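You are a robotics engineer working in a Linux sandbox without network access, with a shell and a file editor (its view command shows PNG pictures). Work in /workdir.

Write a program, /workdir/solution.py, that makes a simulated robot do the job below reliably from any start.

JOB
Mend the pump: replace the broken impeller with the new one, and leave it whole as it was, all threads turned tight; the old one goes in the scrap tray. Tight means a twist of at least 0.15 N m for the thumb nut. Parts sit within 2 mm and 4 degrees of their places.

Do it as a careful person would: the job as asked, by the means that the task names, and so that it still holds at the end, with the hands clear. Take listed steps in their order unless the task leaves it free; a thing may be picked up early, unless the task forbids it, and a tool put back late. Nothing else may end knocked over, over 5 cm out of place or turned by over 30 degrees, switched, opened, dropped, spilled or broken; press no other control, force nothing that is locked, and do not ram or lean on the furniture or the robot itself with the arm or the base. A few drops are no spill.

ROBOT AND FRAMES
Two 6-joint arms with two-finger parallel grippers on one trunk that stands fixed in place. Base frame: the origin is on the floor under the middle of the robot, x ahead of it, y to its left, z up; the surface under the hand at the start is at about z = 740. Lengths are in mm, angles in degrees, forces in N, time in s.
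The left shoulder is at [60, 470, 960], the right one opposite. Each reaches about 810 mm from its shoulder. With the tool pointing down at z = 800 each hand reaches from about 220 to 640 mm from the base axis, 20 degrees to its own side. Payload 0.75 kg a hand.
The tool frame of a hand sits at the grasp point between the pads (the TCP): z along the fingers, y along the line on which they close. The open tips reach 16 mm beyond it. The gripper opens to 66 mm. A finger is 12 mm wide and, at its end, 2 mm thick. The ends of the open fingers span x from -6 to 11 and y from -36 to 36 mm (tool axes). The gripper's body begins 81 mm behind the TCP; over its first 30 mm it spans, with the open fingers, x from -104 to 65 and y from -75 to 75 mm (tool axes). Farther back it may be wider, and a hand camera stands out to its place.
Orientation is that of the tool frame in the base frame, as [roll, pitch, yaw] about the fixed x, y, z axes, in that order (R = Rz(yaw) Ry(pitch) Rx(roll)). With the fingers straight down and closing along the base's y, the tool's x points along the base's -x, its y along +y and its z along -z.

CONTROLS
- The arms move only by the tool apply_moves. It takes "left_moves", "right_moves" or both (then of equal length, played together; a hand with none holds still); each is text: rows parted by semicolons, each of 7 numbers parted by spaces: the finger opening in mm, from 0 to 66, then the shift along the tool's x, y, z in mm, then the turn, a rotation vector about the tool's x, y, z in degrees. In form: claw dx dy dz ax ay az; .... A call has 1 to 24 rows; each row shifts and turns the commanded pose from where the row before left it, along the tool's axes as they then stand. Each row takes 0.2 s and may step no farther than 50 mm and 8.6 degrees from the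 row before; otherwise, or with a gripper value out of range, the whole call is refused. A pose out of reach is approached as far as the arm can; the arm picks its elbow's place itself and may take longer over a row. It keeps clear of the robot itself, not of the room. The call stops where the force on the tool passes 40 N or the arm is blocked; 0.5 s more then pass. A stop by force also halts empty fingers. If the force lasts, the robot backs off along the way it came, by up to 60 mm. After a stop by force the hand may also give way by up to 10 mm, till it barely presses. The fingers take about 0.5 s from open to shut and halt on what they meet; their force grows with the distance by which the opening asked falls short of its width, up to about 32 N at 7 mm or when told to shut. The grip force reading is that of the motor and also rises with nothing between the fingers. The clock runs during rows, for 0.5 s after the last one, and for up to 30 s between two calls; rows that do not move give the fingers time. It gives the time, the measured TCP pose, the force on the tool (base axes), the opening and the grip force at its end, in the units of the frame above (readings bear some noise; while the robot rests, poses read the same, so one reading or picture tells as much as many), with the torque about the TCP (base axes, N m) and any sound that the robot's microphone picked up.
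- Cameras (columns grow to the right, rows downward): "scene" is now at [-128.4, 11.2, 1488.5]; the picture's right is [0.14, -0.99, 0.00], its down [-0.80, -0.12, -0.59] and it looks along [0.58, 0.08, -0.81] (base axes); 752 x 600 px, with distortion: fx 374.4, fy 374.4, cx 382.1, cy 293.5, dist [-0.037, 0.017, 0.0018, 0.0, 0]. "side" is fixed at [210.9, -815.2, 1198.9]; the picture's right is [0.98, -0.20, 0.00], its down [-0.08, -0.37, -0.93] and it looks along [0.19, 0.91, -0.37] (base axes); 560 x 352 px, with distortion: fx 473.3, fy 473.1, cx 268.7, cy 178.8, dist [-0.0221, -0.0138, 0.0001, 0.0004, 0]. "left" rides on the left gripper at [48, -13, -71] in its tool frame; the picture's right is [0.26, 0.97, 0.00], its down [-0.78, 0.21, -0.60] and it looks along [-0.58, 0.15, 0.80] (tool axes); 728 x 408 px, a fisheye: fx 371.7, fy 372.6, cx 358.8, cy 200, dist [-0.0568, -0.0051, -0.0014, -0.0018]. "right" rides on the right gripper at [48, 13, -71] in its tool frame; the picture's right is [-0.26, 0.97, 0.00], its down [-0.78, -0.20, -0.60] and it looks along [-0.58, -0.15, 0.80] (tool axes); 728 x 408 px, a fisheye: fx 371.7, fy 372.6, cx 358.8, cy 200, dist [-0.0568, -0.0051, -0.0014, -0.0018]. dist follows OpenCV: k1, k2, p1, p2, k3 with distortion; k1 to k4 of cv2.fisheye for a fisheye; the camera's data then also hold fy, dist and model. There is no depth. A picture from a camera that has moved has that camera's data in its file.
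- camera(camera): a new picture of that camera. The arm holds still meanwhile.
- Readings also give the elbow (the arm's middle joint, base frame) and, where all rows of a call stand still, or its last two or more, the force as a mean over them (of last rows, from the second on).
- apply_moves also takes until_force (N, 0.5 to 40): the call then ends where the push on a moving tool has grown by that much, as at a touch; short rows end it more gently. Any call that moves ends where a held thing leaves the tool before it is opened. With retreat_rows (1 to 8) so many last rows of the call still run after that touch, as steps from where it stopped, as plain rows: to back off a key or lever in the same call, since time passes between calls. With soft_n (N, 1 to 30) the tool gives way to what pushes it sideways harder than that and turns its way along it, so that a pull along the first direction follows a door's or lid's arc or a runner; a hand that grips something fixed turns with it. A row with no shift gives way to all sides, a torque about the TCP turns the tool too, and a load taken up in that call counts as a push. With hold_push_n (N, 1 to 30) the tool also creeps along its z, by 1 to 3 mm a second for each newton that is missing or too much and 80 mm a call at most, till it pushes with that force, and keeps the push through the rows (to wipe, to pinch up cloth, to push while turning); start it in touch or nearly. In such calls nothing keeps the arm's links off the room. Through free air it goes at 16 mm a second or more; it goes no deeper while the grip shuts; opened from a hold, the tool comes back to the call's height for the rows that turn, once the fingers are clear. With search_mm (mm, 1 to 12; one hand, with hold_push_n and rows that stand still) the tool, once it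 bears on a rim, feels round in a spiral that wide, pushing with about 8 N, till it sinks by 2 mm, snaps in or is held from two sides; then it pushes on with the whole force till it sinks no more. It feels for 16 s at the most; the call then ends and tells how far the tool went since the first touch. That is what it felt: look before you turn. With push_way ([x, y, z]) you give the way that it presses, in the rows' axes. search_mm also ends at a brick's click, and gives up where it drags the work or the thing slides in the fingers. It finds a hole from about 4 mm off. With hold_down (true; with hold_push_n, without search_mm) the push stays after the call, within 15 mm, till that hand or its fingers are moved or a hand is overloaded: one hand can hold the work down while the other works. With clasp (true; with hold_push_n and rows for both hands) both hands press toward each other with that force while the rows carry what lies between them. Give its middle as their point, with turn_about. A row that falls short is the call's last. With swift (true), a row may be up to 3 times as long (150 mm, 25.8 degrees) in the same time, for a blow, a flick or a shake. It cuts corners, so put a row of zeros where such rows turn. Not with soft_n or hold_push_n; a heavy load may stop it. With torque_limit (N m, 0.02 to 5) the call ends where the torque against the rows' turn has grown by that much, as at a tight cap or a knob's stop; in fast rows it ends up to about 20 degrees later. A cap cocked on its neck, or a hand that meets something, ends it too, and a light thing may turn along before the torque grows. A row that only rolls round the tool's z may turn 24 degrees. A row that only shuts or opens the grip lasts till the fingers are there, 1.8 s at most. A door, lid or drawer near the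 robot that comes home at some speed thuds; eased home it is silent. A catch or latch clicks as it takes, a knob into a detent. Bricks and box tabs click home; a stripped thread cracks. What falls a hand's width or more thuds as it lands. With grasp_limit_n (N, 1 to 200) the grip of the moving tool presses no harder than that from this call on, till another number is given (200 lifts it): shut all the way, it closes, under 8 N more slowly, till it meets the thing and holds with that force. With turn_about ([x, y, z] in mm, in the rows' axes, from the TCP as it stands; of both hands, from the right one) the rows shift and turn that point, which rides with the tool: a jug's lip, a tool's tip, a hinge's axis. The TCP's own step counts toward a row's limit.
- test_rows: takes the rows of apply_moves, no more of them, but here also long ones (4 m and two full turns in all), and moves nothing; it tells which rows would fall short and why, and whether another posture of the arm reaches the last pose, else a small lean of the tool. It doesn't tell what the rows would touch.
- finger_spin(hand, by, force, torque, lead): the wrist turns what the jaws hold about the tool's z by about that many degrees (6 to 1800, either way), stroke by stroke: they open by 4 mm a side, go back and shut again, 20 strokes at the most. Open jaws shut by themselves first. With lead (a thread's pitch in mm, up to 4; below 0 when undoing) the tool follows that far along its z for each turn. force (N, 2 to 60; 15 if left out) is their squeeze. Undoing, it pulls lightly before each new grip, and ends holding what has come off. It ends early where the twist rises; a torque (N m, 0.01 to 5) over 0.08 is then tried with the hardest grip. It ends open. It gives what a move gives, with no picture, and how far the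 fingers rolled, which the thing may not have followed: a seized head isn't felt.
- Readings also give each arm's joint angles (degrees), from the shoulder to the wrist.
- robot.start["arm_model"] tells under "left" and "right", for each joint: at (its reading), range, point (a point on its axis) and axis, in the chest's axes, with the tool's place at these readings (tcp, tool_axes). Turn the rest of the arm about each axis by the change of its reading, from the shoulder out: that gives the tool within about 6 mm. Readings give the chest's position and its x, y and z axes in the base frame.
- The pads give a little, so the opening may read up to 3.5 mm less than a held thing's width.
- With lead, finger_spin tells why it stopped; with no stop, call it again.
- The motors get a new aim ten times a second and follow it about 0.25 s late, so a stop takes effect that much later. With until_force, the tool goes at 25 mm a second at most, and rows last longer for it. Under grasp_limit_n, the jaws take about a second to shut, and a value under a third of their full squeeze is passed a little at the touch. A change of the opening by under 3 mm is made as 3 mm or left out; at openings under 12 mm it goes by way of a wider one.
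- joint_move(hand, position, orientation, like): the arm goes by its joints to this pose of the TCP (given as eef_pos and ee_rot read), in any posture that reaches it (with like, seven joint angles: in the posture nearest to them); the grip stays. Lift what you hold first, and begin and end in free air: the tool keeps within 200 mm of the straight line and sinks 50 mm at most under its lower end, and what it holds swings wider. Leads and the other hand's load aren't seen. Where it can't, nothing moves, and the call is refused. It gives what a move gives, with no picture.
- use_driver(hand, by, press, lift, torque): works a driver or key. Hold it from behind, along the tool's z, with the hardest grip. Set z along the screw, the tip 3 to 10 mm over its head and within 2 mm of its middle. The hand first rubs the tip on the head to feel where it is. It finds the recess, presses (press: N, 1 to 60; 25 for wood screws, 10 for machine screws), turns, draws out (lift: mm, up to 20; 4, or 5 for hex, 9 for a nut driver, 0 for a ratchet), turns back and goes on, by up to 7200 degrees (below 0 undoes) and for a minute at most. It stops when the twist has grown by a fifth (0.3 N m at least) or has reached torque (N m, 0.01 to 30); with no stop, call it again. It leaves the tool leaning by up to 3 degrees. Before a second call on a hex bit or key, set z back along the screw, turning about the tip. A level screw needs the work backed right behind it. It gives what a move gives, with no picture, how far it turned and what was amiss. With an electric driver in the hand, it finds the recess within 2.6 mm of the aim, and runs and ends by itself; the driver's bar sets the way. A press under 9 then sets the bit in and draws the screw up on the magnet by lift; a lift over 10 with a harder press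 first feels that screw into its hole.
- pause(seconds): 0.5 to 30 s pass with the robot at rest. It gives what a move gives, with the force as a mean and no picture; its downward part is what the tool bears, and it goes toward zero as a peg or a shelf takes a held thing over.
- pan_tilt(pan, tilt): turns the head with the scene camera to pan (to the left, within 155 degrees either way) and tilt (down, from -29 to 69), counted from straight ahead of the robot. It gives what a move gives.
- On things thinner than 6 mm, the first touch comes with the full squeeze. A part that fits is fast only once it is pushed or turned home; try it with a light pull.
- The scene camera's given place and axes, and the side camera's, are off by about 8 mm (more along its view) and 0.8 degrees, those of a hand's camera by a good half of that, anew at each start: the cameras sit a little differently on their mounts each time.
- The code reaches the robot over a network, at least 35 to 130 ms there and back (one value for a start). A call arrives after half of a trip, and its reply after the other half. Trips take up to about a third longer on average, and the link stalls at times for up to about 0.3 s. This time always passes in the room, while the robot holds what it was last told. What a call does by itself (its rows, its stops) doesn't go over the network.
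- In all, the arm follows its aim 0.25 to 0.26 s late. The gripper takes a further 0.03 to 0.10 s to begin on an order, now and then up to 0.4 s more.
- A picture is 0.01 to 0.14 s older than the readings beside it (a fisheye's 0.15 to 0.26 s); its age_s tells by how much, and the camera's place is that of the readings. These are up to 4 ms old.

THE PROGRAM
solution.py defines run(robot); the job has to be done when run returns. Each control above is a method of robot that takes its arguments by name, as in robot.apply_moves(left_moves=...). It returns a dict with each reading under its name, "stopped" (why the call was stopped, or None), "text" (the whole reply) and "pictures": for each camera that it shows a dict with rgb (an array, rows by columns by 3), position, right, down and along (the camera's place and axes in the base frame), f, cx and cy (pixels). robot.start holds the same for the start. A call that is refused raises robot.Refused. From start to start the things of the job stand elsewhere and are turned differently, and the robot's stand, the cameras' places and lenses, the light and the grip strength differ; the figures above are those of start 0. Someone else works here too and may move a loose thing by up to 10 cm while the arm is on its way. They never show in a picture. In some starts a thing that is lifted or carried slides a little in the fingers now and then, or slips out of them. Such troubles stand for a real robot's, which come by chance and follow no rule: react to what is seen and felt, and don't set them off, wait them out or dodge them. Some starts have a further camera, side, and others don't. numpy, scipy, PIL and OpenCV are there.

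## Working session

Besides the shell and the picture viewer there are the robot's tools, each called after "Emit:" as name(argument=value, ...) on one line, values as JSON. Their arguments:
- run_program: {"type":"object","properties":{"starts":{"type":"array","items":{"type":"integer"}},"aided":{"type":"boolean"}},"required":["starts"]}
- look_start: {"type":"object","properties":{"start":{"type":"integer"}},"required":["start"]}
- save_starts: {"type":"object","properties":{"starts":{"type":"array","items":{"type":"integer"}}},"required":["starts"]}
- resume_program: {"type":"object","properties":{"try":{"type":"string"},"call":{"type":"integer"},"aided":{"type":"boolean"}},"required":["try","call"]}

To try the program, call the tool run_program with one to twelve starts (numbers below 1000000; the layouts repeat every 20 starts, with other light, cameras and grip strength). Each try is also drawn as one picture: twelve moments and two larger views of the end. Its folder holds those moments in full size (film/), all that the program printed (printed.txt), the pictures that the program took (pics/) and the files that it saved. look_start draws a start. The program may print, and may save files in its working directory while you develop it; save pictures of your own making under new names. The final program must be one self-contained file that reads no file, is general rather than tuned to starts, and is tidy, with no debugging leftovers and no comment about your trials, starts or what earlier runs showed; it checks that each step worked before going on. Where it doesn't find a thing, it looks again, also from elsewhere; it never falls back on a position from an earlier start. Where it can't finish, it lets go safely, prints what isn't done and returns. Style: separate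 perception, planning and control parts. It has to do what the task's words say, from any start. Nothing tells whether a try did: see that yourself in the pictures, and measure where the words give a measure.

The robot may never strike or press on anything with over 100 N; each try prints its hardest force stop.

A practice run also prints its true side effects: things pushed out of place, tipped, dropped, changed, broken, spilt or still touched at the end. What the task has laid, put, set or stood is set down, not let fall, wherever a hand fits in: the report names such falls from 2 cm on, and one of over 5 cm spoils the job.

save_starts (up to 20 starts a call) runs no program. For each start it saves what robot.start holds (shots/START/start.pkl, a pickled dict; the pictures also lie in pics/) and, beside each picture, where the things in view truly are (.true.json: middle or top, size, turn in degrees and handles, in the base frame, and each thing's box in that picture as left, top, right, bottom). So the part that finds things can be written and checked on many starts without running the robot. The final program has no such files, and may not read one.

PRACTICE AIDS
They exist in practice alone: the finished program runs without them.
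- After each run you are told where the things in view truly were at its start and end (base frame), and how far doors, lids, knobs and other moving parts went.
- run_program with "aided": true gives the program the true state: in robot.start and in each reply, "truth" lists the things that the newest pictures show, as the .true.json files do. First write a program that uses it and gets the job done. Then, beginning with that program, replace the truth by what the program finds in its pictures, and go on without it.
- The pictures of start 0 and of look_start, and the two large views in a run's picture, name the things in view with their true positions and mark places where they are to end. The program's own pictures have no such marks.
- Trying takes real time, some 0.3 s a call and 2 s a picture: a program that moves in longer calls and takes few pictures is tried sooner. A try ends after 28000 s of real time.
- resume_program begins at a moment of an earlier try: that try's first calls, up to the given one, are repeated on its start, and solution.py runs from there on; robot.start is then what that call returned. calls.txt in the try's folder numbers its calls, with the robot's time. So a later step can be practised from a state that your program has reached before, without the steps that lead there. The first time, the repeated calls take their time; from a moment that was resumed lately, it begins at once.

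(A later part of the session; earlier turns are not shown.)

```bash
cd /workdir && cat src/30_vision.py src/35_scene.py
```

```text
# ======================================================================================================
# Perception: pictures, and fitting shapes to their edges
# ======================================================================================================


class View:
    """One picture with its lens and the camera's pose."""

    def __init__(self, picture):
        self.rgb = picture["rgb"]
        self.size = np.array(self.rgb.shape[1::-1])
        self.image = cv2.GaussianBlur(self.rgb.astype(np.float32), (0, 0), 0.7)
        axes = np.column_stack([picture["right"], picture["down"], picture["along"]])
        self.camera = pose(Rotation.from_matrix(axes).as_matrix(), picture["position"])
        self.focal = np.array([picture["f"], picture.get("fy", picture["f"])], float)
        self.centre = np.array([picture["cx"], picture["cy"]], float)
        self.fisheye = picture.get("model") == "fisheye"
        self.dist = np.array(picture.get("dist", np.zeros(5)), float)
        self.blind = np.zeros(self.rgb.shape[:2], np.uint8)
        if self.fisheye:
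            rows, columns = np.indices(self.blind.shape)
            self.blind[np.hypot(columns - self.centre[0], rows - self.centre[1]) > 0.94 * self.focal[0]] = 1

    def project(self, points):
        """Pixels of points that are given in the camera's frame."""
        k = self.dist
        if self.fisheye:
            radius = np.hypot(points[..., 0], points[..., 1]) + 1e-9
            angle = np.minimum(np.arctan2(radius, points[..., 2]), 1.5)
            a = angle * angle
            bent = angle * (1 + a * (k[0] + a * (k[1] + a * (k[2] + a * k[3]))))
            return points[..., :2] * (bent / radius)[..., None] * self.focal + self.centre
        depth = np.maximum(points[..., 2], 1e-3)
        x, y = points[..., 0] / depth, points[..., 1] / depth
        a = x * x + y * y
        gain = 1 + a * (k[0] + a * (k[1] + a * k[4]))
        bent = np.stack([x * gain + 2 * k[2] * x * y + k[3] * (a + 2 * x * x),
                         y * gain + k[2] * (a + 2 * y * y) + 2 * k[3] * x * y], -1)
        return bent * self.focal + self.centre

    def pixels(self, points):
        return self.project(carry(inv(self.camera), points))

    def on_level(self, pixels, z):
        """Where the rays of these pixels meet the level z."""
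        lens = np.array([[self.focal[0], 0, self.centre[0]], [0, self.focal[1], self.centre[1]], [0, 0, 1]])
        straighten = cv2.fisheye.undistortPoints if self.fisheye else cv2.undistortPoints
        flat = straighten(np.array(pixels, float).reshape(-1, 1, 2), lens, self.dist).reshape(-1, 2)
        rays = np.c_[flat, np.ones(len(flat))] @ self.camera[:3, :3].T
        return self.camera[:3, 3] + rays * ((z - self.camera[2, 3]) / rays[:, 2:])

    def sample(self, field, pixels):
        cells = np.clip(np.rint(pixels), 0, self.size - 1).astype(int)
        return field[cells[..., 1], cells[..., 0]]

    def shows(self, pixels):
        inside = ((pixels > 3) & (pixels < self.size - 4)).all(axis=-1)
        return inside & (self.sample(self.blind, pixels) == 0)

    def cover_up(self, hulls, margin=3):
        """Leaves out the part of the picture behind these convex bodies, given in the camera's frame."""
        covered = np.zeros_like(self.blind)
        for corners in hulls:
            cv2.fillConvexPoly(covered, cv2.convexHull(np.rint(self.project(web(corners, 5))).astype(np.int32)), 1)
        self.blind |= cv2.dilate(covered, np.ones((2 * margin + 1, 2 * margin + 1)))

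    def outline(self, shape, frame):
        """The shape's edge points in sight, their pixels and their normals in the picture."""
        local = inv(self.camera) @ frame
        points, tangents = shape.edges(inv(local)[:3, 3])
        pixels = self.project(carry(local, points))
        along = self.project(carry(local, points + 0.1 * tangents)) - pixels
        along /= norm(along, axis=1)[:, None] + 1e-12
        return points, pixels, np.c_[along[:, 1], -along[:, 0]]

    def nearest_edges(self, pixels, normals, reach):
        """How far along each normal the likeliest edge lies, and whether there is one."""
        offsets = np.arange(-reach - 1, reach + 1.01, 0.5)
        across = pixels[:, None] + offsets[None, :, None] * normals[:, None]
        along = np.c_[-normals[:, 1], normals[:, 0]][:, None]
        profile = 0.0
        for slide in (-1.5, 0.0, 1.5):
            at = (across + slide * along).astype(np.float32)
            profile += cv2.remap(self.image, at[..., 0], at[..., 1], cv2.INTER_LINEAR,
                                 borderMode=cv2.BORDER_REPLICATE) / 3
        slope = norm(profile[:, 2:] - profile[:, :-2], axis=2)
        offsets = offsets[1:-1]
        peak = np.zeros(slope.shape, bool)
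        peak[:, 1:-1] = (slope[:, 1:-1] >= slope[:, :-2]) & (slope[:, 1:-1] > slope[:, 2:])
        merit = np.sqrt(slope) * peak * np.exp(-0.5 * (offsets / (0.7 * reach)) ** 2)
        best, each = np.clip(merit.argmax(1), 1, len(offsets) - 2), np.arange(len(pixels))
        before, top, after = slope[each, best - 1], slope[each, best], slope[each, best + 1]
        distance = offsets[best] + 0.25 * np.clip((before - after) / (before - 2 * top + after - 1e-6), -1, 1)
        return distance, (merit.max(1) > 0) & (top > 4.0)

    def slopes(self):
        """The strength and direction of the edge at each pixel."""
        dx, dy = cv2.Sobel(self.image, -1, 1, 0) / 8, cv2.Sobel(self.image, -1, 0, 1) / 8
        channel = (dx ** 2 + dy ** 2).argmax(2)[..., None]
        dx, dy = np.take_along_axis(dx, channel, 2)[..., 0], np.take_along_axis(dy, channel, 2)[..., 0]
        return np.hypot(dx, dy), np.arctan2(dy, dx)

    def edge_fields(self, blurs):
        """For each blur, how much of an edge there is near each pixel in each of eight directions."""
        strength, direction = self.slopes()
        strength = strength / (strength + 5) * (self.blind == 0)
        maps = [(strength * np.cos(direction - k * np.pi / 8) ** 12).astype(np.float32) for k in range(8)]
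        for blur in blurs:
            fields = np.stack([cv2.GaussianBlur(cv2.dilate(m, np.ones((blur, blur))), (0, 0), blur / 2) for m in maps])
            fields[:, self.blind > 0] = fields[:, [0, -1], :] = fields[:, :, [0, -1]] = 1.3 * fields.mean()
            yield fields

    def agreement(self, fields, points, normals):
        """How well each set of points (in the camera's frame) lies on edges with these normals."""
        bins = np.rint(np.arctan2(normals[:, 1], normals[:, 0]) / np.pi * 8).astype(int) % 8
        cells = np.clip(np.rint(self.project(points)), 0, self.size - 1).astype(int)
        return fields[bins, cells[..., 1], cells[..., 0]].mean(-1)


class Fit:
    """Where a shape was found, which share of its edge points agree, and how many of them were in sight."""

    def __init__(self, frame, share=0.0, count=0, spread=None):
        self.frame, self.share, self.count = frame, share, count
        self.spread = np.eye(6) * 1e6 if spread is None else spread

    def good(self, share=0.5, count=40):
        return self.share >= share and self.count >= count


def refine(view, shape, frame, doubt, expected=None, reaches=(6, 4, 3, 2, 2)):
    """Draws the shape onto the edges near it. Doubt is the covariance of a step from the expected pose."""
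    expected = frame if expected is None else expected
    stiffness = inv(doubt)
    fit = Fit(frame)
    for reach in reaches:
        points, pixels, normals = view.outline(shape, frame)
        seen = view.shows(pixels)
        if seen.sum() < 12:
            return Fit(frame)
        points, pixels, normals = points[seen], pixels[seen], normals[seen]
        distance, found = view.nearest_edges(pixels, normals, reach)
        local = inv(view.camera) @ frame
        slopes = np.stack([((view.project(carry(local @ step(0.01 * axis), points)) - pixels) * normals).sum(1)
                           for axis in np.eye(6)], 1) / 0.01
        strayed = step_of(inv(expected) @ frame)
        change = np.zeros(6)
        for _ in range(5):
            weights = 0.5 * found / (1 + ((distance - slopes @ change) / (reach / 3)) ** 2) ** 2
            system = (slopes.T * weights) @ slopes + stiffness
            change = np.linalg.solve(system, (slopes.T * weights) @ distance - stiffness @ strayed)
        frame = frame @ step(change)
        fit = Fit(frame, np.mean(found & (np.abs(distance - slopes @ change) < 0.9)), len(points), inv(system))
    return fit


def search(view, shape, frame, doubt, samples=1000):
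    """The pose, within the doubt, at which the shape lies best on the picture's edges."""
    points, _, normals = view.outline(shape, frame)
    if len(points) < 12:
        return frame
    stride = max(1, len(points) // 250)
    points, normals = points[::stride], normals[::stride]
    local, random = inv(view.camera) @ frame, np.random.default_rng(0)
    middle, spread = np.zeros(6), doubt
    for fields in view.edge_fields((11, 9, 7, 5, 3, 3)):
        steps = random.multivariate_normal(middle, spread, samples)
        steps[0] = middle
        moved = points @ turn(steps[:, 3:]).transpose(0, 2, 1) + steps[:, None, :3]
        best = steps[np.argsort(-view.agreement(fields, carry(local, moved), normals))[:samples // 40]]
        middle, spread = best.mean(0), 1.5 * np.cov(best.T) + 1e-4 * doubt
    return frame @ step(best[0])


def hunt(view, shape, around, radius, yaws=(0,), keep=6):
    """Fits of the shape on the level of a pose, within the radius of it and turned by one of the yaws; best first."""
    pitch = 2.0 * norm(around[:3, 3] - view.camera[:3, 3]) / view.focal[0]
    pitch, fields = max(pitch, radius / 45), next(view.edge_fields((3 + 2 * int(radius / 45 / pitch),)))
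    fields -= 0.7 * fields.mean(0)
    line = np.arange(-radius, radius + pitch / 2, pitch)
    grid = np.stack(np.meshgrid(line, line, [0.0]), -1).reshape(-1, 3)
    grid = grid[norm(grid, axis=1) <= radius]
    tiles, trials = np.rint(grid / (20 * pitch)), []
    for tile in np.unique(tiles, axis=0):
        offsets = grid[(tiles == tile).all(1)]
        middle = offsets.mean(0)
        for yaw in yaws:
            frame = shift(*middle) @ pose(about_z(yaw) @ around[:3, :3], around[:3, 3])
            points, _, normals = view.outline(shape, frame)
            stride = len(points) // 130 + 1
            moved = carry(frame, points[::stride]) + (offsets - middle)[:, None]
            scores = view.agreement(fields, carry(inv(view.camera), moved), normals[::stride])
            trials.append((scores.max(), shift(*offsets[scores.argmax()] - middle) @ frame))
    trials.sort(key=lambda trial: -trial[0])
    fits = [refine(view, shape, frame, doubt_of(2 * pitch, pitch, 0.7, 4), reaches=(4, 3, 2, 2))
            for _, frame in trials[:keep]]
    return sorted(fits, key=lambda fit: -fit.share)


def doubt_of(sideways, height, tilt, yaw):
    return np.diag(np.square([sideways, sideways, height, tilt, tilt, yaw], dtype=float))


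def passed_on(doubt, source, frame):
    """What the doubt about a step of the source means for a thing at the frame that rides on it."""
    local = inv(source) @ frame
    slopes = np.stack([step_of(inv(local) @ step(0.01 * axis) @ local) for axis in np.eye(6)], 1) / 0.01
    return slopes @ doubt @ slopes.T


def locate(view, shape, frame, doubt, enough=0.55):
    """Fits the shape where it is expected, and searches round about if that does not convince."""
    fit = refine(view, shape, frame, doubt)
    if fit.share < enough:
        other = refine(view, shape, search(view, shape, frame, doubt), doubt, frame)
        if other.share > fit.share:
            fit = other
    return fit


def find_fingers(view, tool, gap):
    """The tool's pose in the picture, from the outlines of the dark fingers."""
    shape = finger_shape(gap)
    points, pixels, normals = view.outline(shape, tool)
    local = inv(view.camera) @ tool
    middles = view.project(carry(local, np.outer(np.sign(points[:, 1]), (0, gap / 2 + 3, 0)) + (4, 0, 0)))
    outward = normals * np.sign(((pixels - middles) * normals).sum(1))[:, None]
    light = cv2.GaussianBlur(np.log(view.image.mean(2) + 10), (0, 0), 1.5)
    across, along = np.arange(-12, 12.1, 0.75), np.arange(-16, 16.1, 2.0)
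    shifts = np.stack(np.meshgrid(across, across, along), -1).reshape(-1, 3)
    tried = view.project(carry(local, points)[None] + shifts[:, None])
    contrast = view.sample(light, tried + 2 * outward) - view.sample(light, tried - 2 * outward)
    best = shifts[np.clip(contrast, -0.5, 0.7).mean(1).argmax()]
    return refine(view, shape, view.camera @ shift(*best) @ local, doubt_of(10, 10, 0.3, 0.3), tool)


# ======================================================================================================
# Perception: the table as the head's camera shows it
# ======================================================================================================

GRID = np.stack(np.meshgrid(np.arange(180.0, 801, 3), np.arange(-600.0, 601, 3), [TABLE], indexing="ij"), -1)[:, :, 0]


def newest(found, known):
    return known if found is None else found


class Scene:
    """Finds things on the table, to within a centimetre or two. The slip corrects the camera's given place."""

    def __init__(self, picture, slip):
        self.view = View(picture)
        self.view.camera = shift(*slip) @ self.view.camera
        self.ground = self.view.pixels(GRID)
        middle = self.view.sample(self.view.image, self.ground[40:120, 100:300]).reshape(-1, 3)
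        greyest = middle[np.argsort(np.ptp(middle, axis=1) / (middle.mean(1) + 1))[:len(middle) // 2]]
        cast = np.median(greyest / (greyest.mean(1)[:, None] + 1), axis=0)
        hue, saturation, value = cv2.split(cv2.cvtColor((self.view.image / cast).astype(np.float32), cv2.COLOR_RGB2HSV))
        self.red = (np.abs(wrap(hue)) < 14) & (saturation > 0.33) & (value > 45)
        self.brown = (np.abs(hue - 30) < 14) & (saturation > 0.25) & (value > 45)

    def patches(self, colour, level, least, most):
        """The middles of the patches of a colour that lie over the table, by their area in square mm."""
        count, labels = cv2.connectedComponents(cv2.morphologyEx(colour.astype(np.uint8), cv2.MORPH_OPEN, np.ones((3, 3))))
        points = GRID + (0, 0, level)
        pixels = self.view.pixels(points)
        labels = self.view.sample(labels, pixels) * self.view.shows(pixels)
        areas = 9 * np.bincount(labels.ravel(), minlength=count)
        return [points[labels == k].mean(0) * (1, 1, 0) + TABLE * UP
                for k in np.argsort(-areas) if k and least < areas[k] < most]

    def best(self, shape, middles, radius, yaws, share):
        fits = [hunt(self.view, shape, shift(*middle), radius, yaws)[0] for middle in middles]
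        fits = [fit for fit in fits if fit.good(share, 20)]
        return standing(max(fits, key=lambda fit: fit.share).frame, middles[0][2]) if fits else None

    def tray(self):
        return self.best(TRAY, self.patches(self.red, 18, 5000, 35000)[:2], 45, range(-180, 0, 5), 0.45)

    def board(self):
        return self.best(BOARD, self.patches(self.brown, 6, 15000, 90000)[:3], 70, range(-180, 0, 3), 0.45)

    def nuts(self, level):
        return self.patches(self.red, level + 28, 150, 2200)

    def closed_pump(self, shape):
        middles = [sum(three) / 3 - sum(STUDS) / 3 for three in combinations(self.nuts(NUT_SEAT), 3)
                   if all(abs(norm(a - b) - 90) < 17 for a, b in combinations(three, 2))]
        return self.best(shape, middles[:5], 20, range(0, 360, 5), 0.4)

    def candidates(self, part, around):
        """Likely places of a part that was last known at a pose, best first."""
        if part.shape is NUT:
            return sorted((shift(*middle) for middle in self.nuts(0)), key=lambda frame: apart(frame, around))
        yaws = np.arange(0, part.period, 10 if part.period > 90 else 30) if part.period else (0,)
        return [fit.frame for fit in hunt(self.view, part.shape, around, 175, yaws)]

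    def room(self):
        """For each point of the grid, how far it is to the nearest edge in the picture."""
        strength = self.view.slopes()[0] / (self.view.image.mean(2) + 20)
        busy = self.view.sample(cv2.dilate(strength, np.ones((2, 2))), self.ground) > 0.055
        _, labels, sizes, _ = cv2.connectedComponentsWithStats(np.uint8(busy | ~self.view.shows(self.ground)))
        free = (labels == 0) | (sizes[labels, cv2.CC_STAT_AREA] < 25)
        return 3 * cv2.distanceTransform(np.uint8(free), cv2.DIST_L2, 5)
```

```bash
cd /workdir; cat dev/trace.py; cat dev/e15.py
```

```text
import pickle as _pk, traceback as _tb, time as _time, types as _types
np.set_printoptions(precision=1, suppress=True, linewidth=200)
_T = _types.SimpleNamespace(out=None, robot=None, depth=0, fits=[], job=None, hook=None)
def say(*a):
    r = _T.robot
    print('%4d %4.0f' % (len(r.log) - 1, r.now), ' ' * _T.depth, *[('%.2f' % x if isinstance(x, float) else x) for x in a], file=_T.out, flush=True)
class _Log:
    def __init__(s, robot):
        s._r = robot; s.start = robot.start; s.Refused = robot.Refused; s.now = 0; s.truth = robot.start.get('truth', [])
        s.log = [('start', {}, s._slim(robot.start), None)]
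    def _slim(s, r):
        o = {k: v for k, v in r.items() if k != 'pictures'}
        o['pictures'] = {c: {k: v for k, v in p.items() if k != 'rgb'} for c, p in r.get('pictures', {}).items()}
        return o
    def __getattr__(s, name):
        f = getattr(s._r, name)
        def g(**kw):
            try: r = f(**kw)
            except s.Refused as e:
                s.log.append((name, kw, {'refused': str(e), 'pictures': {}}, None)); say('REFUSED', e); raise
            s.log.append((name, kw, s._slim(r), None)); s.now = r.get('time', s.now)
            if name == 'camera': s.truth = r.get('truth', [])
            odd = [l for l in r.get('text', '').split('\n') if 'heard' in l or 'out of reach' in l]
            if r.get('stopped') or odd: say('!!', str(r.get('stopped'))[:70], *[o[:90] for o in odd])
            return r
        return g
def _true(name, near=None):
    c = [t for t in _T.robot.truth if t['name'].endswith(name) and 'centre' in t]
    if not c: return ''
    t = min(c, key=lambda t: norm(np.array(t['centre'])[:2] - near[:2, 3]) if near is not None else 0)
    return 'true %s y%.0f t%.0f' % ([round(x) for x in t['centre']], t['yaw'], t.get('tilt', 0))
def _f(F): return 'None' if F is None else '(%.1f %.1f %.1f y%.1f t%.1f)' % (*F[:3, 3], bearing(F[:, 0]), tilt_of(F))
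def _wrap(owner, name, before=None, after=None):
    get, put = (owner.__getitem__, owner.__setitem__) if isinstance(owner, dict) else (lambda n: getattr(owner, n), lambda n, v: setattr(owner, n, v))
    f = get(name)
    def g(*a, **k):
        if before: say(name, *before(*a, **k)); _T.depth += 1
        n = len(_T.robot.log)
        try: r = f(*a, **k)
        finally:
            if before: _T.depth -= 1
        _T.calls = len(_T.robot.log) - n
        if after: say(name + '>', *after(r, *a, **k))
        return r
    put(name, g)
def _fit(tag):
    def after(r, view, shape, expected, *a):
        if isinstance(shape, Part):
            expected = expected @ shape.held if tag == 'held' else expected; name = shape.name; shape = shape.shape
        else: name = 'motor'
        if _T.hook: _T.hook(tag, view, shape, expected, r)
        return '%.2f/%d' % (r.share, r.count), 'd', step_of(inv(expected) @ r.frame), _f(r.frame), _true(name, r.frame)
    return after
def _hold(h): return '%s h%.0f l%.0f c%.1f' % (h.arm.side, h.heading, h.lean, h.cost)
def _arm(a): return 'p', carry(a.tool, PINCH), 'F', np.array(a.reply[a.side + '_force']), 'tw %.2f gap %.1f' % (a.twist, a.gap)
def instrument():
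    G = globals()
    _wrap(G, 'see_pump', after=_fit('pump')); _wrap(G, 'see_held', after=_fit('held')); _wrap(G, 'see_standing', after=_fit('standing'))
    _wrap(G, 'find_fingers', after=lambda r, v, t, g: ('%.2f/%d' % (r.share, r.count), step_of(inv(t) @ r.frame)))
    _wrap(G, 'plan_sweep', after=lambda r, *a: (np.array(r),))
    _wrap(Calibration, 'forget_pump', after=lambda *a: ())
    _wrap(Arm, 'settle', after=lambda r, a, t, point=PINCH, *x, **k: ('n%d' % (_T.calls // 3), carry(a.tool, point) - carry(t, point), 'reach %.0f' % stretch(a, t)))
    _wrap(Arm, 'grip', after=lambda r, a, *x, **k: _arm(a))
    _wrap(Eyes, 'survey', after=lambda r, j: ('pump', _f(j.bench.pump), 'board', _f(j.bench.board), _true('board'), 'tray', _f(j.bench.tray), _true('tray')))
    _wrap(Eyes, 'calibrate', lambda j, a: (a.side,), lambda r, j, a: (a.offsets, _f(j.bench.pump)))
    _wrap(Eyes, 'align_head', after=lambda r, j: (j.slip,))
    _wrap(Eyes, 'sight_mounted', after=lambda r, j, a, p, play: (p.name, r[1], _true(p.name, r[0])))
    _wrap(Eyes, 'sight_tray', after=lambda r, j, a: (r, _f(j.bench.tray), _true('tray')))
    for n in ('search',): _wrap(Eyes, n, lambda j, p: (p.name,))
    _wrap(Eyes, 'find_pump', lambda j: ())
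    _wrap(Hands, 'take', lambda j, p, h: (p.name, _hold(h)), lambda r, j, p, h: (r, *_arm(h.arm)))
    _wrap(Hands, 'set_down', lambda j, p, s: (p.name, _f(s)))
    _wrap(Hands, 'let_go', lambda j, p: _arm(p.arm))
    _wrap(Hands, 'dock', lambda j, p: (p.name, 'lean %.0f' % lean_of(p)))
    _wrap(Hands, 'sight_both', after=lambda r, j, p: (step_of(inv(p.hover) @ r[1]),))
    _wrap(Hands, 'height_of', after=lambda r, j, p: (r, *_arm(p.arm)))
    _wrap(Hands, 'press_home', lambda j, p: ())
    _wrap(Hands, 'stroke', after=lambda r, j, n, a, s, ang, **k: ('%.0f undone %.0f' % (ang, n.undone), r, *_arm(a)))
    _wrap(Hands, 'try_twist', after=lambda r, j, n, a, m: (float(r), *_arm(a)))
    _wrap(Job, 'recover', lambda j, t: ('*****', t))
    for n in ('remove', 'mount'): _wrap(Job, n, lambda j, p: ('=====', p.name))
    _wrap(Job, 'scrap', lambda j: ('=====',))
_run = run
def run(robot, out='dev.txt', dump=True):
    _T.out = open(out, 'w'); _T.robot = w = _Log(robot); instrument()
    try:
        _run(w)
        r = w.camera(camera='scene'); say('END', *[(t['name'], t['centre'], t['yaw'], t.get('tilt')) for t in w.truth if 'centre' in t and any(x in t['name'] for x in ('pump m', 'pump c', 'nut', 'imp', 'tray'))])
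    except Exception:
        print(_tb.format_exc()[-600:]); say(_tb.format_exc())
    finally:
        if dump: _pk.dump(w.log, open('log.pkl', 'wb'))
def _run(robot):
    j=Job(robot); b=j.bench; j.survey(); arm=j.arms[0]; j.calibrate(arm); j.align_head(); p=b.new; j.search(p)
    def tr(tag):
        try: j.sight_held(p)
        except Trouble as t: say('T',t)
        t=[t for t in _T.robot.truth if t['name']=='new impeller']; T=arm.tool
        say('##',tag,'gap',arm.gap,'held',p.held[:3,3],np.degrees(p.held[:2,2]),'true',carry(inv(T),t[0]['centre']) if t else '',(round((t[0]['yaw']-heading_of(T))%90),t[0].get('tilt')) if t else '','fz',arm.reply['left_force'][2],'grip',arm.reply['left_finger_force'])
    for name,pinch,width,opening,off,lean in (('ends',10,45.5,60,0,0),('hub',21.5,12.5,30,45,0),('V',12,15,30,45,0),('ends15',10,45.5,60,0,15),('V15',12,15,30,45,15),('hub15',22,12.5,30,45,15)):
        p.pinch,p.width,p.opening=pinch,width,opening
        try:
            if not j.visit(arm,p): j.search(p)
            az=bearing(p.frame[:3,3]-arm.shoulder); hs=bearing(p.frame[:,0])+off+np.arange(0,360,90); h=hs[np.abs(wrap(hs-az)).argmin()]
            spot=p.frame.copy(); j.take(p,Hold(arm,h,max(lean,lean_for(arm,p.frame[:3,3]+40*UP,h)),0)); tr(name+' taken')
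            for k in range(2):
                arm.move(within_reach(arm,shift(0,-60,50)@hand_for(p,spot)),pace=25)
                for _ in range(2): arm.settle(hand_for(p,raised(spot,20)),within=9)
                tr(name+' swung')
            arm.sink(hand_for(p,raised(spot,3))); cmd=backward(arm.aim,arm.shoulder)
            down=arm.aim[:3,:3].T@-UP*2
            arm.play([(0,*down,0,0,0)]*22,until_force=30,may_stop=True); tr(name+' pressed')
            arm.jump(cmd); tr(name+' eased')
            arm.move(hand_for(p,raised(spot,25)),pace=5); tr(name+' lifted')
            j.set_down(p,spot)
        except Trouble as t:
            say('TROUBLE',t); j.recover(t)
            if p.arm: j.set_down(p,spot)
```

```bash
cd /workdir && ls runs/036_start0 | head -20; for s in 0 1 3 6 8 11; do echo "== $s"; grep -n "left the tool\|\*\*\*\*\*" runs/036_start$s/dev.txt | head -6 | cut -c1-170; tail -1 runs/036_start$s/dev.txt | cut -c1-700; done
```

```text
calls.txt
dev.txt
film
film.png
fits.pkl
log.pkl
pics
printed.txt
solution.py
== 0
199: 465  655    !! stopped in row 5 (left hand): the held thing left the tool; the comman
200: 465  655  recover ***** the left arm stopped: stopped in row 5 (left hand): the held thing left the tool; the commanded pose is now the measured one
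218: 550  772  recover ***** the new impeller is nowhere to be seen
236: 622  861  recover ***** the new impeller is nowhere to be seen
254: 697  960  recover ***** the new impeller is nowhere to be seen
272: 773 1061  recover ***** None
 781 1074  END ('pump motor', [334.0, 5.0, 784.0], -75.0, 0) ('pump cover', [396.0, -145.0, 768.0], -89.0, 0) ('new impeller', [355.0, 18.0, 826.0], -17.0, 23) ('thumb nut', [378.0, 149.0, 764.0], -92.0, 0) ('thumb nut', [468.0, 80.0, 758.0], 140.0, 0) ('thumb nut', [273.0, -126.0, 758.0], -41.0, 0) ('broken impeller', [510.0, -222.0, 755.0], -105.0, 0) ('scrap tray', [509.0, -221.0, 755.0], -102.0, 0)
== 1
222: 485  695  recover ***** the new impeller does not snap on
237: 519  735    !! stopped in row 5 (left hand): the held thing left the tool; the comman
238: 519  735  recover ***** the left arm stopped: stopped in row 5 (left hand): the held thing left the tool; the commanded pose is now the measured one
256: 589  833  recover ***** the new impeller is nowhere to be seen
274: 671  949  recover ***** the new impeller is nowhere to be seen
292: 744 1058  recover ***** None
 752 1070  END ('pump motor', [314.0, 13.0, 784.0], -71.0, 0) ('pump cover', [494.0, -95.0, 768.0], -92.0, 0) ('new impeller', [325.0, 1.0, 828.0], -94.0, 33) ('thumb nut', [444.0, 97.0, 758.0], -76.0, 0) ('thumb nut', [325.0, 164.0, 764.0], -38.0, 0) ('thumb nut', [448.0, -174.0, 758.0], -63.0, 0) ('broken impeller', [336.0, -192.0, 755.0], -86.0, 0) ('scrap tray', [339.0, -194.0, 755.0], -86.0, 0)
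== 3
327: 742  940    !! stopped (right hand): the held thing left the tool; the commanded pose
328: 742  940  recover ***** the right arm stopped: stopped (right hand): the held thing left the tool; the commanded pose is now the measured one
346: 813 1038  recover ***** the new impeller is nowhere to be seen
364: 880 1133  recover ***** the new impeller is nowhere to be seen
382: 956 1242  recover ***** the new impeller is nowhere to be seen
400:1041 1362  recover ***** None
1049 1373  END ('pump motor', [417.0, -98.0, 784.0], -117.0, 0) ('pump cover', [508.0, -273.0, 767.0], -139.0, 0) ('new impeller', [237.0, 13.0, 752.0], -75.0, 141) ('thumb nut', [271.0, -51.0, 758.0], -79.0, 0) ('thumb nut', [291.0, -176.0, 758.0], -82.0, 0) ('thumb nut', [267.0, -112.0, 758.0], -76.0, 0) ('broken impeller', [336.0, -289.0, 755.0], -130.0, 0) ('scrap tray', [333.0, -290.0, 755.0], -88.0, 0)
== 6
268: 531  707  recover ***** the new impeller does not snap on
335: 655  853  recover ***** the left hand does not get to its place
395: 791  995  recover ***** the new impeller does not sit in the fingers
567:1204 1394  recover ***** the new impeller does not go on
576:1217 1413  recover ***** None
1236 1437  END ('pump motor', [365.0, 74.0, 784.0], -72.0, 0) ('pump cover', [477.0, 273.0, 773.0], -45.0, 0) ('new impeller', [429.0, 165.0, 756.0], -51.0, 15) ('thumb nut', [496.0, 151.0, 758.0], -50.0, 0) ('thumb nut', [349.0, 258.0, 764.0], -25.0, 0) ('thumb nut', [544.0, 219.0, 764.0], -7.0, 0) ('broken impeller', [427.0, -121.0, 755.0], -87.0, 0) ('scrap tray', [427.0, -126.0, 755.0], -89.0, 0)
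== 8
252: 585  874  recover ***** the new impeller does not snap on
352: 763 1070    !! stopped in row 5 (left hand): the held thing left the tool; the comman
353: 763 1070  recover ***** the left arm stopped: stopped in row 5 (left hand): the held thing left the tool; the commanded pose is now the measured one
371: 850 1199  recover ***** the new impeller is nowhere to be seen
389: 931 1314  recover ***** the new impeller is nowhere to be seen
407:1016 1430  recover ***** None
1024 1442  END ('pump motor', [330.0, -42.0, 784.0], -100.0, 0) ('pump cover', [480.0, 162.0, 773.0], -76.0, 0) ('new impeller', [354.0, -42.0, 822.0], 168.0, 0) ('thumb nut', [275.0, -176.0, 758.0], -53.0, 0) ('thumb nut', [476.0, -84.0, 758.0], 68.0, 0) ('thumb nut', [479.0, -144.0, 758.0], -88.0, 0) ('broken impeller', [384.0, -227.0, 755.0], -122.0, 0) ('scrap tray', [386.0, -233.0, 755.0], -87.0, 0)
== 11
18:  48   62  recover ***** the pump is not where it was
26:  63   88  recover ***** the pump is not where it was
34:  78  115  recover ***** the pump is not where it was
42:  93  143  recover ***** the pump is not where it was
50: 108  171  recover ***** None
 116  187  END ('pump motor', [550.0, -130.0, 784.0], -41.0, 0) ('pump cover', [560.0, -122.0, 835.0], -41.0, 0) ('new impeller', [494.0, 127.0, 757.0], 122.0, 0) ('thumb nut', [584.0, -91.0, 831.0], -41.0, 0) ('thumb nut', [500.0, -116.0, 831.0], -41.0, 0) ('thumb nut', [572.0, -177.0, 831.0], -41.0, 0) ('broken impeller', [549.0, -130.0, 822.0], -41.0, 0) ('scrap tray', [543.0, -339.0, 755.0], -114.0, 0)
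```

```bash
cd /workdir && awk '/===== thumb nut/{n++} n>=4' runs/036_start10/dev.txt | grep "stroke>\|try_twist\|plan_sweep\|sight_mounted\|=====" | cut -c1-150 | awk 'NR<=110' | sed 's/  */ /g'
```

```text
 498 662 remove ===== thumb nut
 512 679 sight_mounted> thumb nut [ 0. 0.2 -0.2 -0. -0. 0. ] true [422, -14, 831] y-101 t0
 519 687 plan_sweep> [-161.5 158.5]
 521 693 stroke> -320 undone 319 True p [418. -8.3 840.8] F [ 1.1 1.7 -0.2] tw 0.07 gap 22.1
 527 701 sight_mounted> thumb nut [-0.1 -0.1 -0. 0. -0.1 0. ] true [422, -14, 832] y-138 t0
 537 712 plan_sweep> [-161.5 158.5]
 539 718 stroke> -320 undone 637 True p [418. -8.4 841. ] F [-0.4 -0.9 0.2] tw 0.07 gap 22.4
 545 726 sight_mounted> thumb nut [-0.3 -0.1 0. -0. -0. 0. ] true [422, -14, 832] y131 t0
 549 730 plan_sweep> [-161.5 158.5]
 551 737 stroke> -320 undone 956 True p [416.6 -9. 839.8] F [0.6 1.2 1. ] tw 0.09 gap 22.4
 557 744 sight_mounted> thumb nut [-0.3 -0.5 -0.2 0.1 -0.1 0. ] true [419, -19, 833] y58 t0
 567 756 plan_sweep> [-161.6 158.4]
 569 763 stroke> -320 undone 1275 True p [414.1 -14. 842.4] F [-2.7 -4.2 -0.8] tw 0.10 gap 22.4
 575 770 sight_mounted> thumb nut [-0. 0.1 1.3 -0.1 -0.2 -0. ] true [419, -19, 834] y19 t0
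 579 775 plan_sweep> [-161.6 158.4]
 581 781 stroke> -320 undone 1594 True p [414.2 -13.9 841.5] F [7.5 9.2 2.6] tw 0.12 gap 22.4
 587 789 sight_mounted> thumb nut [ 0.1 0. 2.4 -0.1 -0.1 0. ] true [419, -19, 834] y-22 t0
 591 793 plan_sweep> [-161.6 158.4]
 593 799 stroke> -320 undone 1913 True p [414.3 -13.9 843.3] F [5.8 7.2 3. ] tw 0.06 gap 22.4
 599 807 sight_mounted> thumb nut [ 0.2 0. 3.1 -0.1 -0.1 -0. ] true [419, -19, 835] y-65 t0
 603 811 plan_sweep> [-161.6 158.4]
 605 818 stroke> -320 undone 2232 True p [413.4 -14.4 843.6] F [-2.8 -2.5 -0.9] tw 0.08 gap 22.4
 611 825 sight_mounted> thumb nut [ 0.1 -0.1 3.5 -0.1 -0.2 0. ] true [419, -19, 836] y-106 t0
 615 830 plan_sweep> [-161.5 158.5]
 617 836 stroke> -320 undone 2551 True p [414. -14.1 843.1] F [5.6 6.5 1.3] tw 0.08 gap 22.4
 627 847 sight_mounted> thumb nut [-0.1 -0.3 3.7 -0.1 -0.2 -0. ] true [419, -19, 836] y-146 t0
 650 874 remove ===== cover
 663 890 sight_mounted> cover [-0.1 -0. 0.1 -0. 0.1 0.1] true [466, 12, 835] y-108 t0
 684 914 scrap =====
 696 931 sight_mounted> broken impeller [ 0.2 -0.1 0.2 0.1 -0. 0. ] true [455, 19, 822] y-109 t0
 727 965 mount ===== new impeller
 846 1099 sight_mounted> new impeller [-0.1 -0.2 0.5 -0. -0.1 0.5] true [454, 19, 822] y162 t0
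 846 1099 mount ===== cover
 942 1207 sight_mounted> cover [-0. -0. 0.1 0. 0. 0. ] true [465, 14, 835] y-109 t0
 942 1207 mount ===== thumb nut
1051 1333 sight_mounted> thumb nut [-0.3 -0. 3.8 0. -0. -0. ] true [503, 4, 836] y-36 t0
1061 1345 plan_sweep> [-68.2 6.8]
1063 1349 stroke> 75 undone 2131 False p [498.8 6.8 847.7] F [-0.6 0.7 0.7] tw 0.18 gap 23.4
1066 1355 try_twist> 0.11 p [497.5 7.6 845.2] F [-8. 8.8 0. ] tw -0.23 gap 22.4
1072 1361 sight_mounted> thumb nut [ 0.1 -0. 3.9 -0. 0.1 -0. ] true [503, 3, 836] y-121 t0
1076 1365 plan_sweep> [-68.2 11.8]
1078 1370 stroke> 80 undone 2063 False p [498.5 7. 848.3] F [-1. 0.9 -0.5] tw 0.12 gap 23.4
1081 1376 try_twist> 0.13 p [497.7 7.5 847.8] F [ 6.9 -7.6 3.3] tw -0.22 gap 22.4
1083 1380 stroke> 80 undone 1984 True p [498.3 6. 850.9] F [-2.3 3.8 2.9] tw -0.19 gap 23.8
1085 1385 stroke> 80 undone 1908 False p [498.5 8. 846.7] F [-2.2 2.1 -0.3] tw 0.17 gap 23.8
1088 1391 try_twist> 0.20 p [497.1 8.2 845. ] F [ 4.6 -6.3 0.8] tw -0.27 gap 22.4
1094 1397 sight_mounted> thumb nut [ 0.1 -0.1 3.6 0.1 0.1 0. ] true [503, 3, 835] y-3 t0
1098 1401 plan_sweep> [-68.2 11.8]
1100 1406 stroke> 80 undone 1830 True p [498.7 6.6 848.5] F [-7.7 8.8 -0.5] tw -0.23 gap 23.8
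1102 1410 stroke> 80 undone 1751 True p [498.8 6.4 848.3] F [ 2.1 -3.3 1.1] tw -0.18 gap 23.8
1104 1415 stroke> 80 undone 1675 False p [498.4 7.5 845.5] F [ 8.8 -9.7 3.6] tw 0.06 gap 23.8
1107 1421 try_twist> 0.16 p [497. 8.1 844.2] F [ 7.7 -9.7 3.2] tw -0.22 gap 22.4
1113 1427 sight_mounted> thumb nut [-0.1 0.1 2.9 -0.1 0. -0. ] true [503, 3, 835] y113 t0
1117 1432 plan_sweep> [-68.3 6.7]
1119 1436 stroke> 75 undone 1602 True p [498.8 6.9 847.3] F [ 6.4 -9.2 4. ] tw -0.27 gap 23.8
1121 1441 stroke> 75 undone 1528 True p [498. 8.1 846.2] F [-7. 6.1 0.4] tw -0.33 gap 23.8
1123 1446 stroke> 75 undone 1453 True p [498.8 7.9 845.6] F [-2.7 1.6 -0.2] tw -0.27 gap 23.8
1125 1450 stroke> 75 undone 1380 True p [498.7 7.2 847.7] F [-3. 3.2 0.8] tw -0.25 gap 23.8
1127 1454 stroke> 75 undone 1306 True p [498.6 7.9 844.6] F [-1.6 1.1 0.2] tw -0.24 gap 23.4
1129 1459 stroke> 75 undone 1232 True p [498.8 8.8 844. ] F [-8.5 8.7 0.1] tw -0.23 gap 23.4
1135 1466 sight_mounted> thumb nut [ 0.1 0.3 2. -0.1 0.1 -0. ] true [503, 4, 834] y58 t0
1139 1470 plan_sweep> [-68.2 6.8]
1141 1474 stroke> 75 undone 1159 True p [498.8 7.8 847. ] F [ 5.5 -7.9 2.9] tw -0.23 gap 23.8
1143 1478 stroke> 75 undone 1086 True p [498.9 8.3 846. ] F [-3. 1.5 -0.4] tw -0.27 gap 23.8
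1145 1484 stroke> 75 undone 1012 False p [499.1 9.1 842.8] F [ 9.3 -11.3 3.8] tw -0.11 gap 23.4
1148 1489 try_twist> 0.09 p [497.9 9.7 841.7] F [ 7.2 -6.6 4.5] tw -0.21 gap 22.4
1154 1496 sight_mounted> thumb nut [-0.2 0.3 1.9 -0. 0. -0. ] true [503, 5, 833] y-179 t0
1158 1500 plan_sweep> [-68.3 6.7]
1160 1504 stroke> 75 undone 938 True p [498.8 8. 849.3] F [ 2.5 -5.2 6.5] tw -0.23 gap 23.4
1162 1509 stroke> 75 undone 865 True p [498.9 8.1 846.5] F [ 0.5 -0.9 0.1] tw -0.25 gap 23.8
1164 1514 stroke> 75 undone 794 False p [497.4 9. 842.3] F [ 7. -9.6 3.8] tw 0.06 gap 23.1
1167 1520 try_twist> 0.12 p [496.7 9.1 842.4] F [-4.9 5.6 -0.2] tw -0.24 gap 22.4
1173 1526 sight_mounted> thumb nut [-0.1 -0.2 1.5 0.1 0.2 0. ] true [502, 4, 833] y-43 t0
1177 1531 plan_sweep> [-68.5 6.5]
1179 1535 stroke> 75 undone 721 True p [497.3 8.7 848.1] F [-5.6 5. 2.1] tw -0.29 gap 23.8
1181 1540 stroke> 75 undone 647 True p [497.4 8.7 845.8] F [ 5.9 -8.7 5. ] tw -0.24 gap 23.8
1183 1545 stroke> 75 undone 573 True p [497.6 8.2 846.3] F [ 7.8 -10.4 4.7] tw -0.27 gap 23.8
1185 1550 stroke> 75 undone 501 False p [497.4 10.2 843. ] F [ 7.7 -8.2 3. ] tw -0.02 gap 23.4
1188 1555 try_twist> 0.18 p [495.7 10.5 841.5] F [-2.7 2.8 0.6] tw -0.26 gap 22.4
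1194 1562 sight_mounted> thumb nut [-0. 0.3 0.6 -0. -0.1 -0. ] true [502, 5, 832] y24 t0
1198 1568 plan_sweep> [-68.4 1.6]
1200 1571 stroke> 70 undone 433 True p [497.6 9.9 844.3] F [-2.3 2.5 0.2] tw -0.23 gap 23.4
1202 1575 stroke> 70 undone 365 True p [498.6 8.8 841.7] F [ 5.9 -9. 2.1] tw -0.27 gap 23.1
1208 1582 sight_mounted> thumb nut [-0.2 0.2 0.3 -0.1 0. 0. ] true [502, 5, 832] y-110 t0
1212 1586 plan_sweep> [-68.4 1.6]
1214 1590 stroke> 70 undone 297 True p [497.8 9.6 842.7] F [-3. 1.6 0.3] tw -0.28 gap 23.4
1220 1596 sight_mounted> thumb nut [-0.1 0.3 -0. -0. 0.1 0. ] true [502, 5, 831] y-177 t0
1224 1601 plan_sweep> [-68.4 1.6]
1226 1604 stroke> 70 undone 229 True p [497.9 8.7 844.6] F [ 1.5 -3.5 1.5] tw -0.30 gap 23.4
1228 1608 stroke> 70 undone 161 True p [498.1 10. 841.7] F [-0.5 -1. 0.2] tw -0.31 gap 23.1
1234 1615 sight_mounted> thumb nut [-0.2 -0.1 -0.1 0. 0.1 -0. ] true [502, 6, 831] y48 t0
1241 1623 plan_sweep> [-68.4 1.6]
1243 1626 stroke> 70 undone 92 True p [497.4 10.5 844.7] F [-5.4 4.6 -0.1] tw -0.25 gap 23.4
1245 1630 stroke> 70 undone 39 False p [497.6 10.6 845.5] F [-8.5 10.4 -2.8] tw 0.21 gap 22.8
1248 1635 try_twist> 0.24 p [499.1 9.8 845. ] F [ 9.1 -9.6 3.2] tw -0.36 gap 22.4
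1252 1639 sight_mounted> thumb nut [-0.4 -0.1 0.2 0.1 -0. -0. ] true [502, 6, 831] y-74 t0
1252 1639 mount ===== thumb nut
1307 1697 sight_mounted> thumb nut [ 0. 0.6 3.2 -0.1 -0.1 0. ] true [447, 74, 836] y-61 t0
1317 1708 plan_sweep> [-158.8 161.2]
1319 1716 stroke> 320 undone 1881 True p [442.1 77.6 845. ] F [-8.8 7.4 -0.1] tw -0.12 gap 22.4
1325 1723 sight_mounted> thumb nut [ 0.1 0.6 2.5 -0.2 0. -0. ] true [447, 74, 835] y-19 t0
1332 1731 plan_sweep> [-158.9 161.1]
1334 1739 stroke> 320 undone 1563 True p [443.8 76.5 843.7] F [ 0.4 -1.6 1.3] tw -0.12 gap 22.4
1340 1746 sight_mounted> thumb nut [ 0. 0.6 1.2 -0.2 -0.2 -0. ] true [447, 74, 834] y23 t0
1344 1750 plan_sweep> [-158.9 161.1]
1346 1758 stroke> 320 undone 1245 True p [443.6 76.5 843.2] F [ 2.9 -4.5 3.3] tw -0.09 gap 22.4
1352 1765 sight_mounted> thumb nut [ 0.2 0.5 0.4 -0.1 0. 0. ] true [447, 74, 834] y66 t0
1356 1769 plan_sweep> [-158.9 161.1]
1358 1779 stroke> 320 undone 925 True p [444. 76.2 841.4] F [ 1.6 -2.2 2.2] tw -0.14 gap 22.4
1364 1786 sight_mounted> thumb nut [-0.1 0.3 1.2 -0.1 -0.1 0. ] true [447, 74, 833] y108 t0
```

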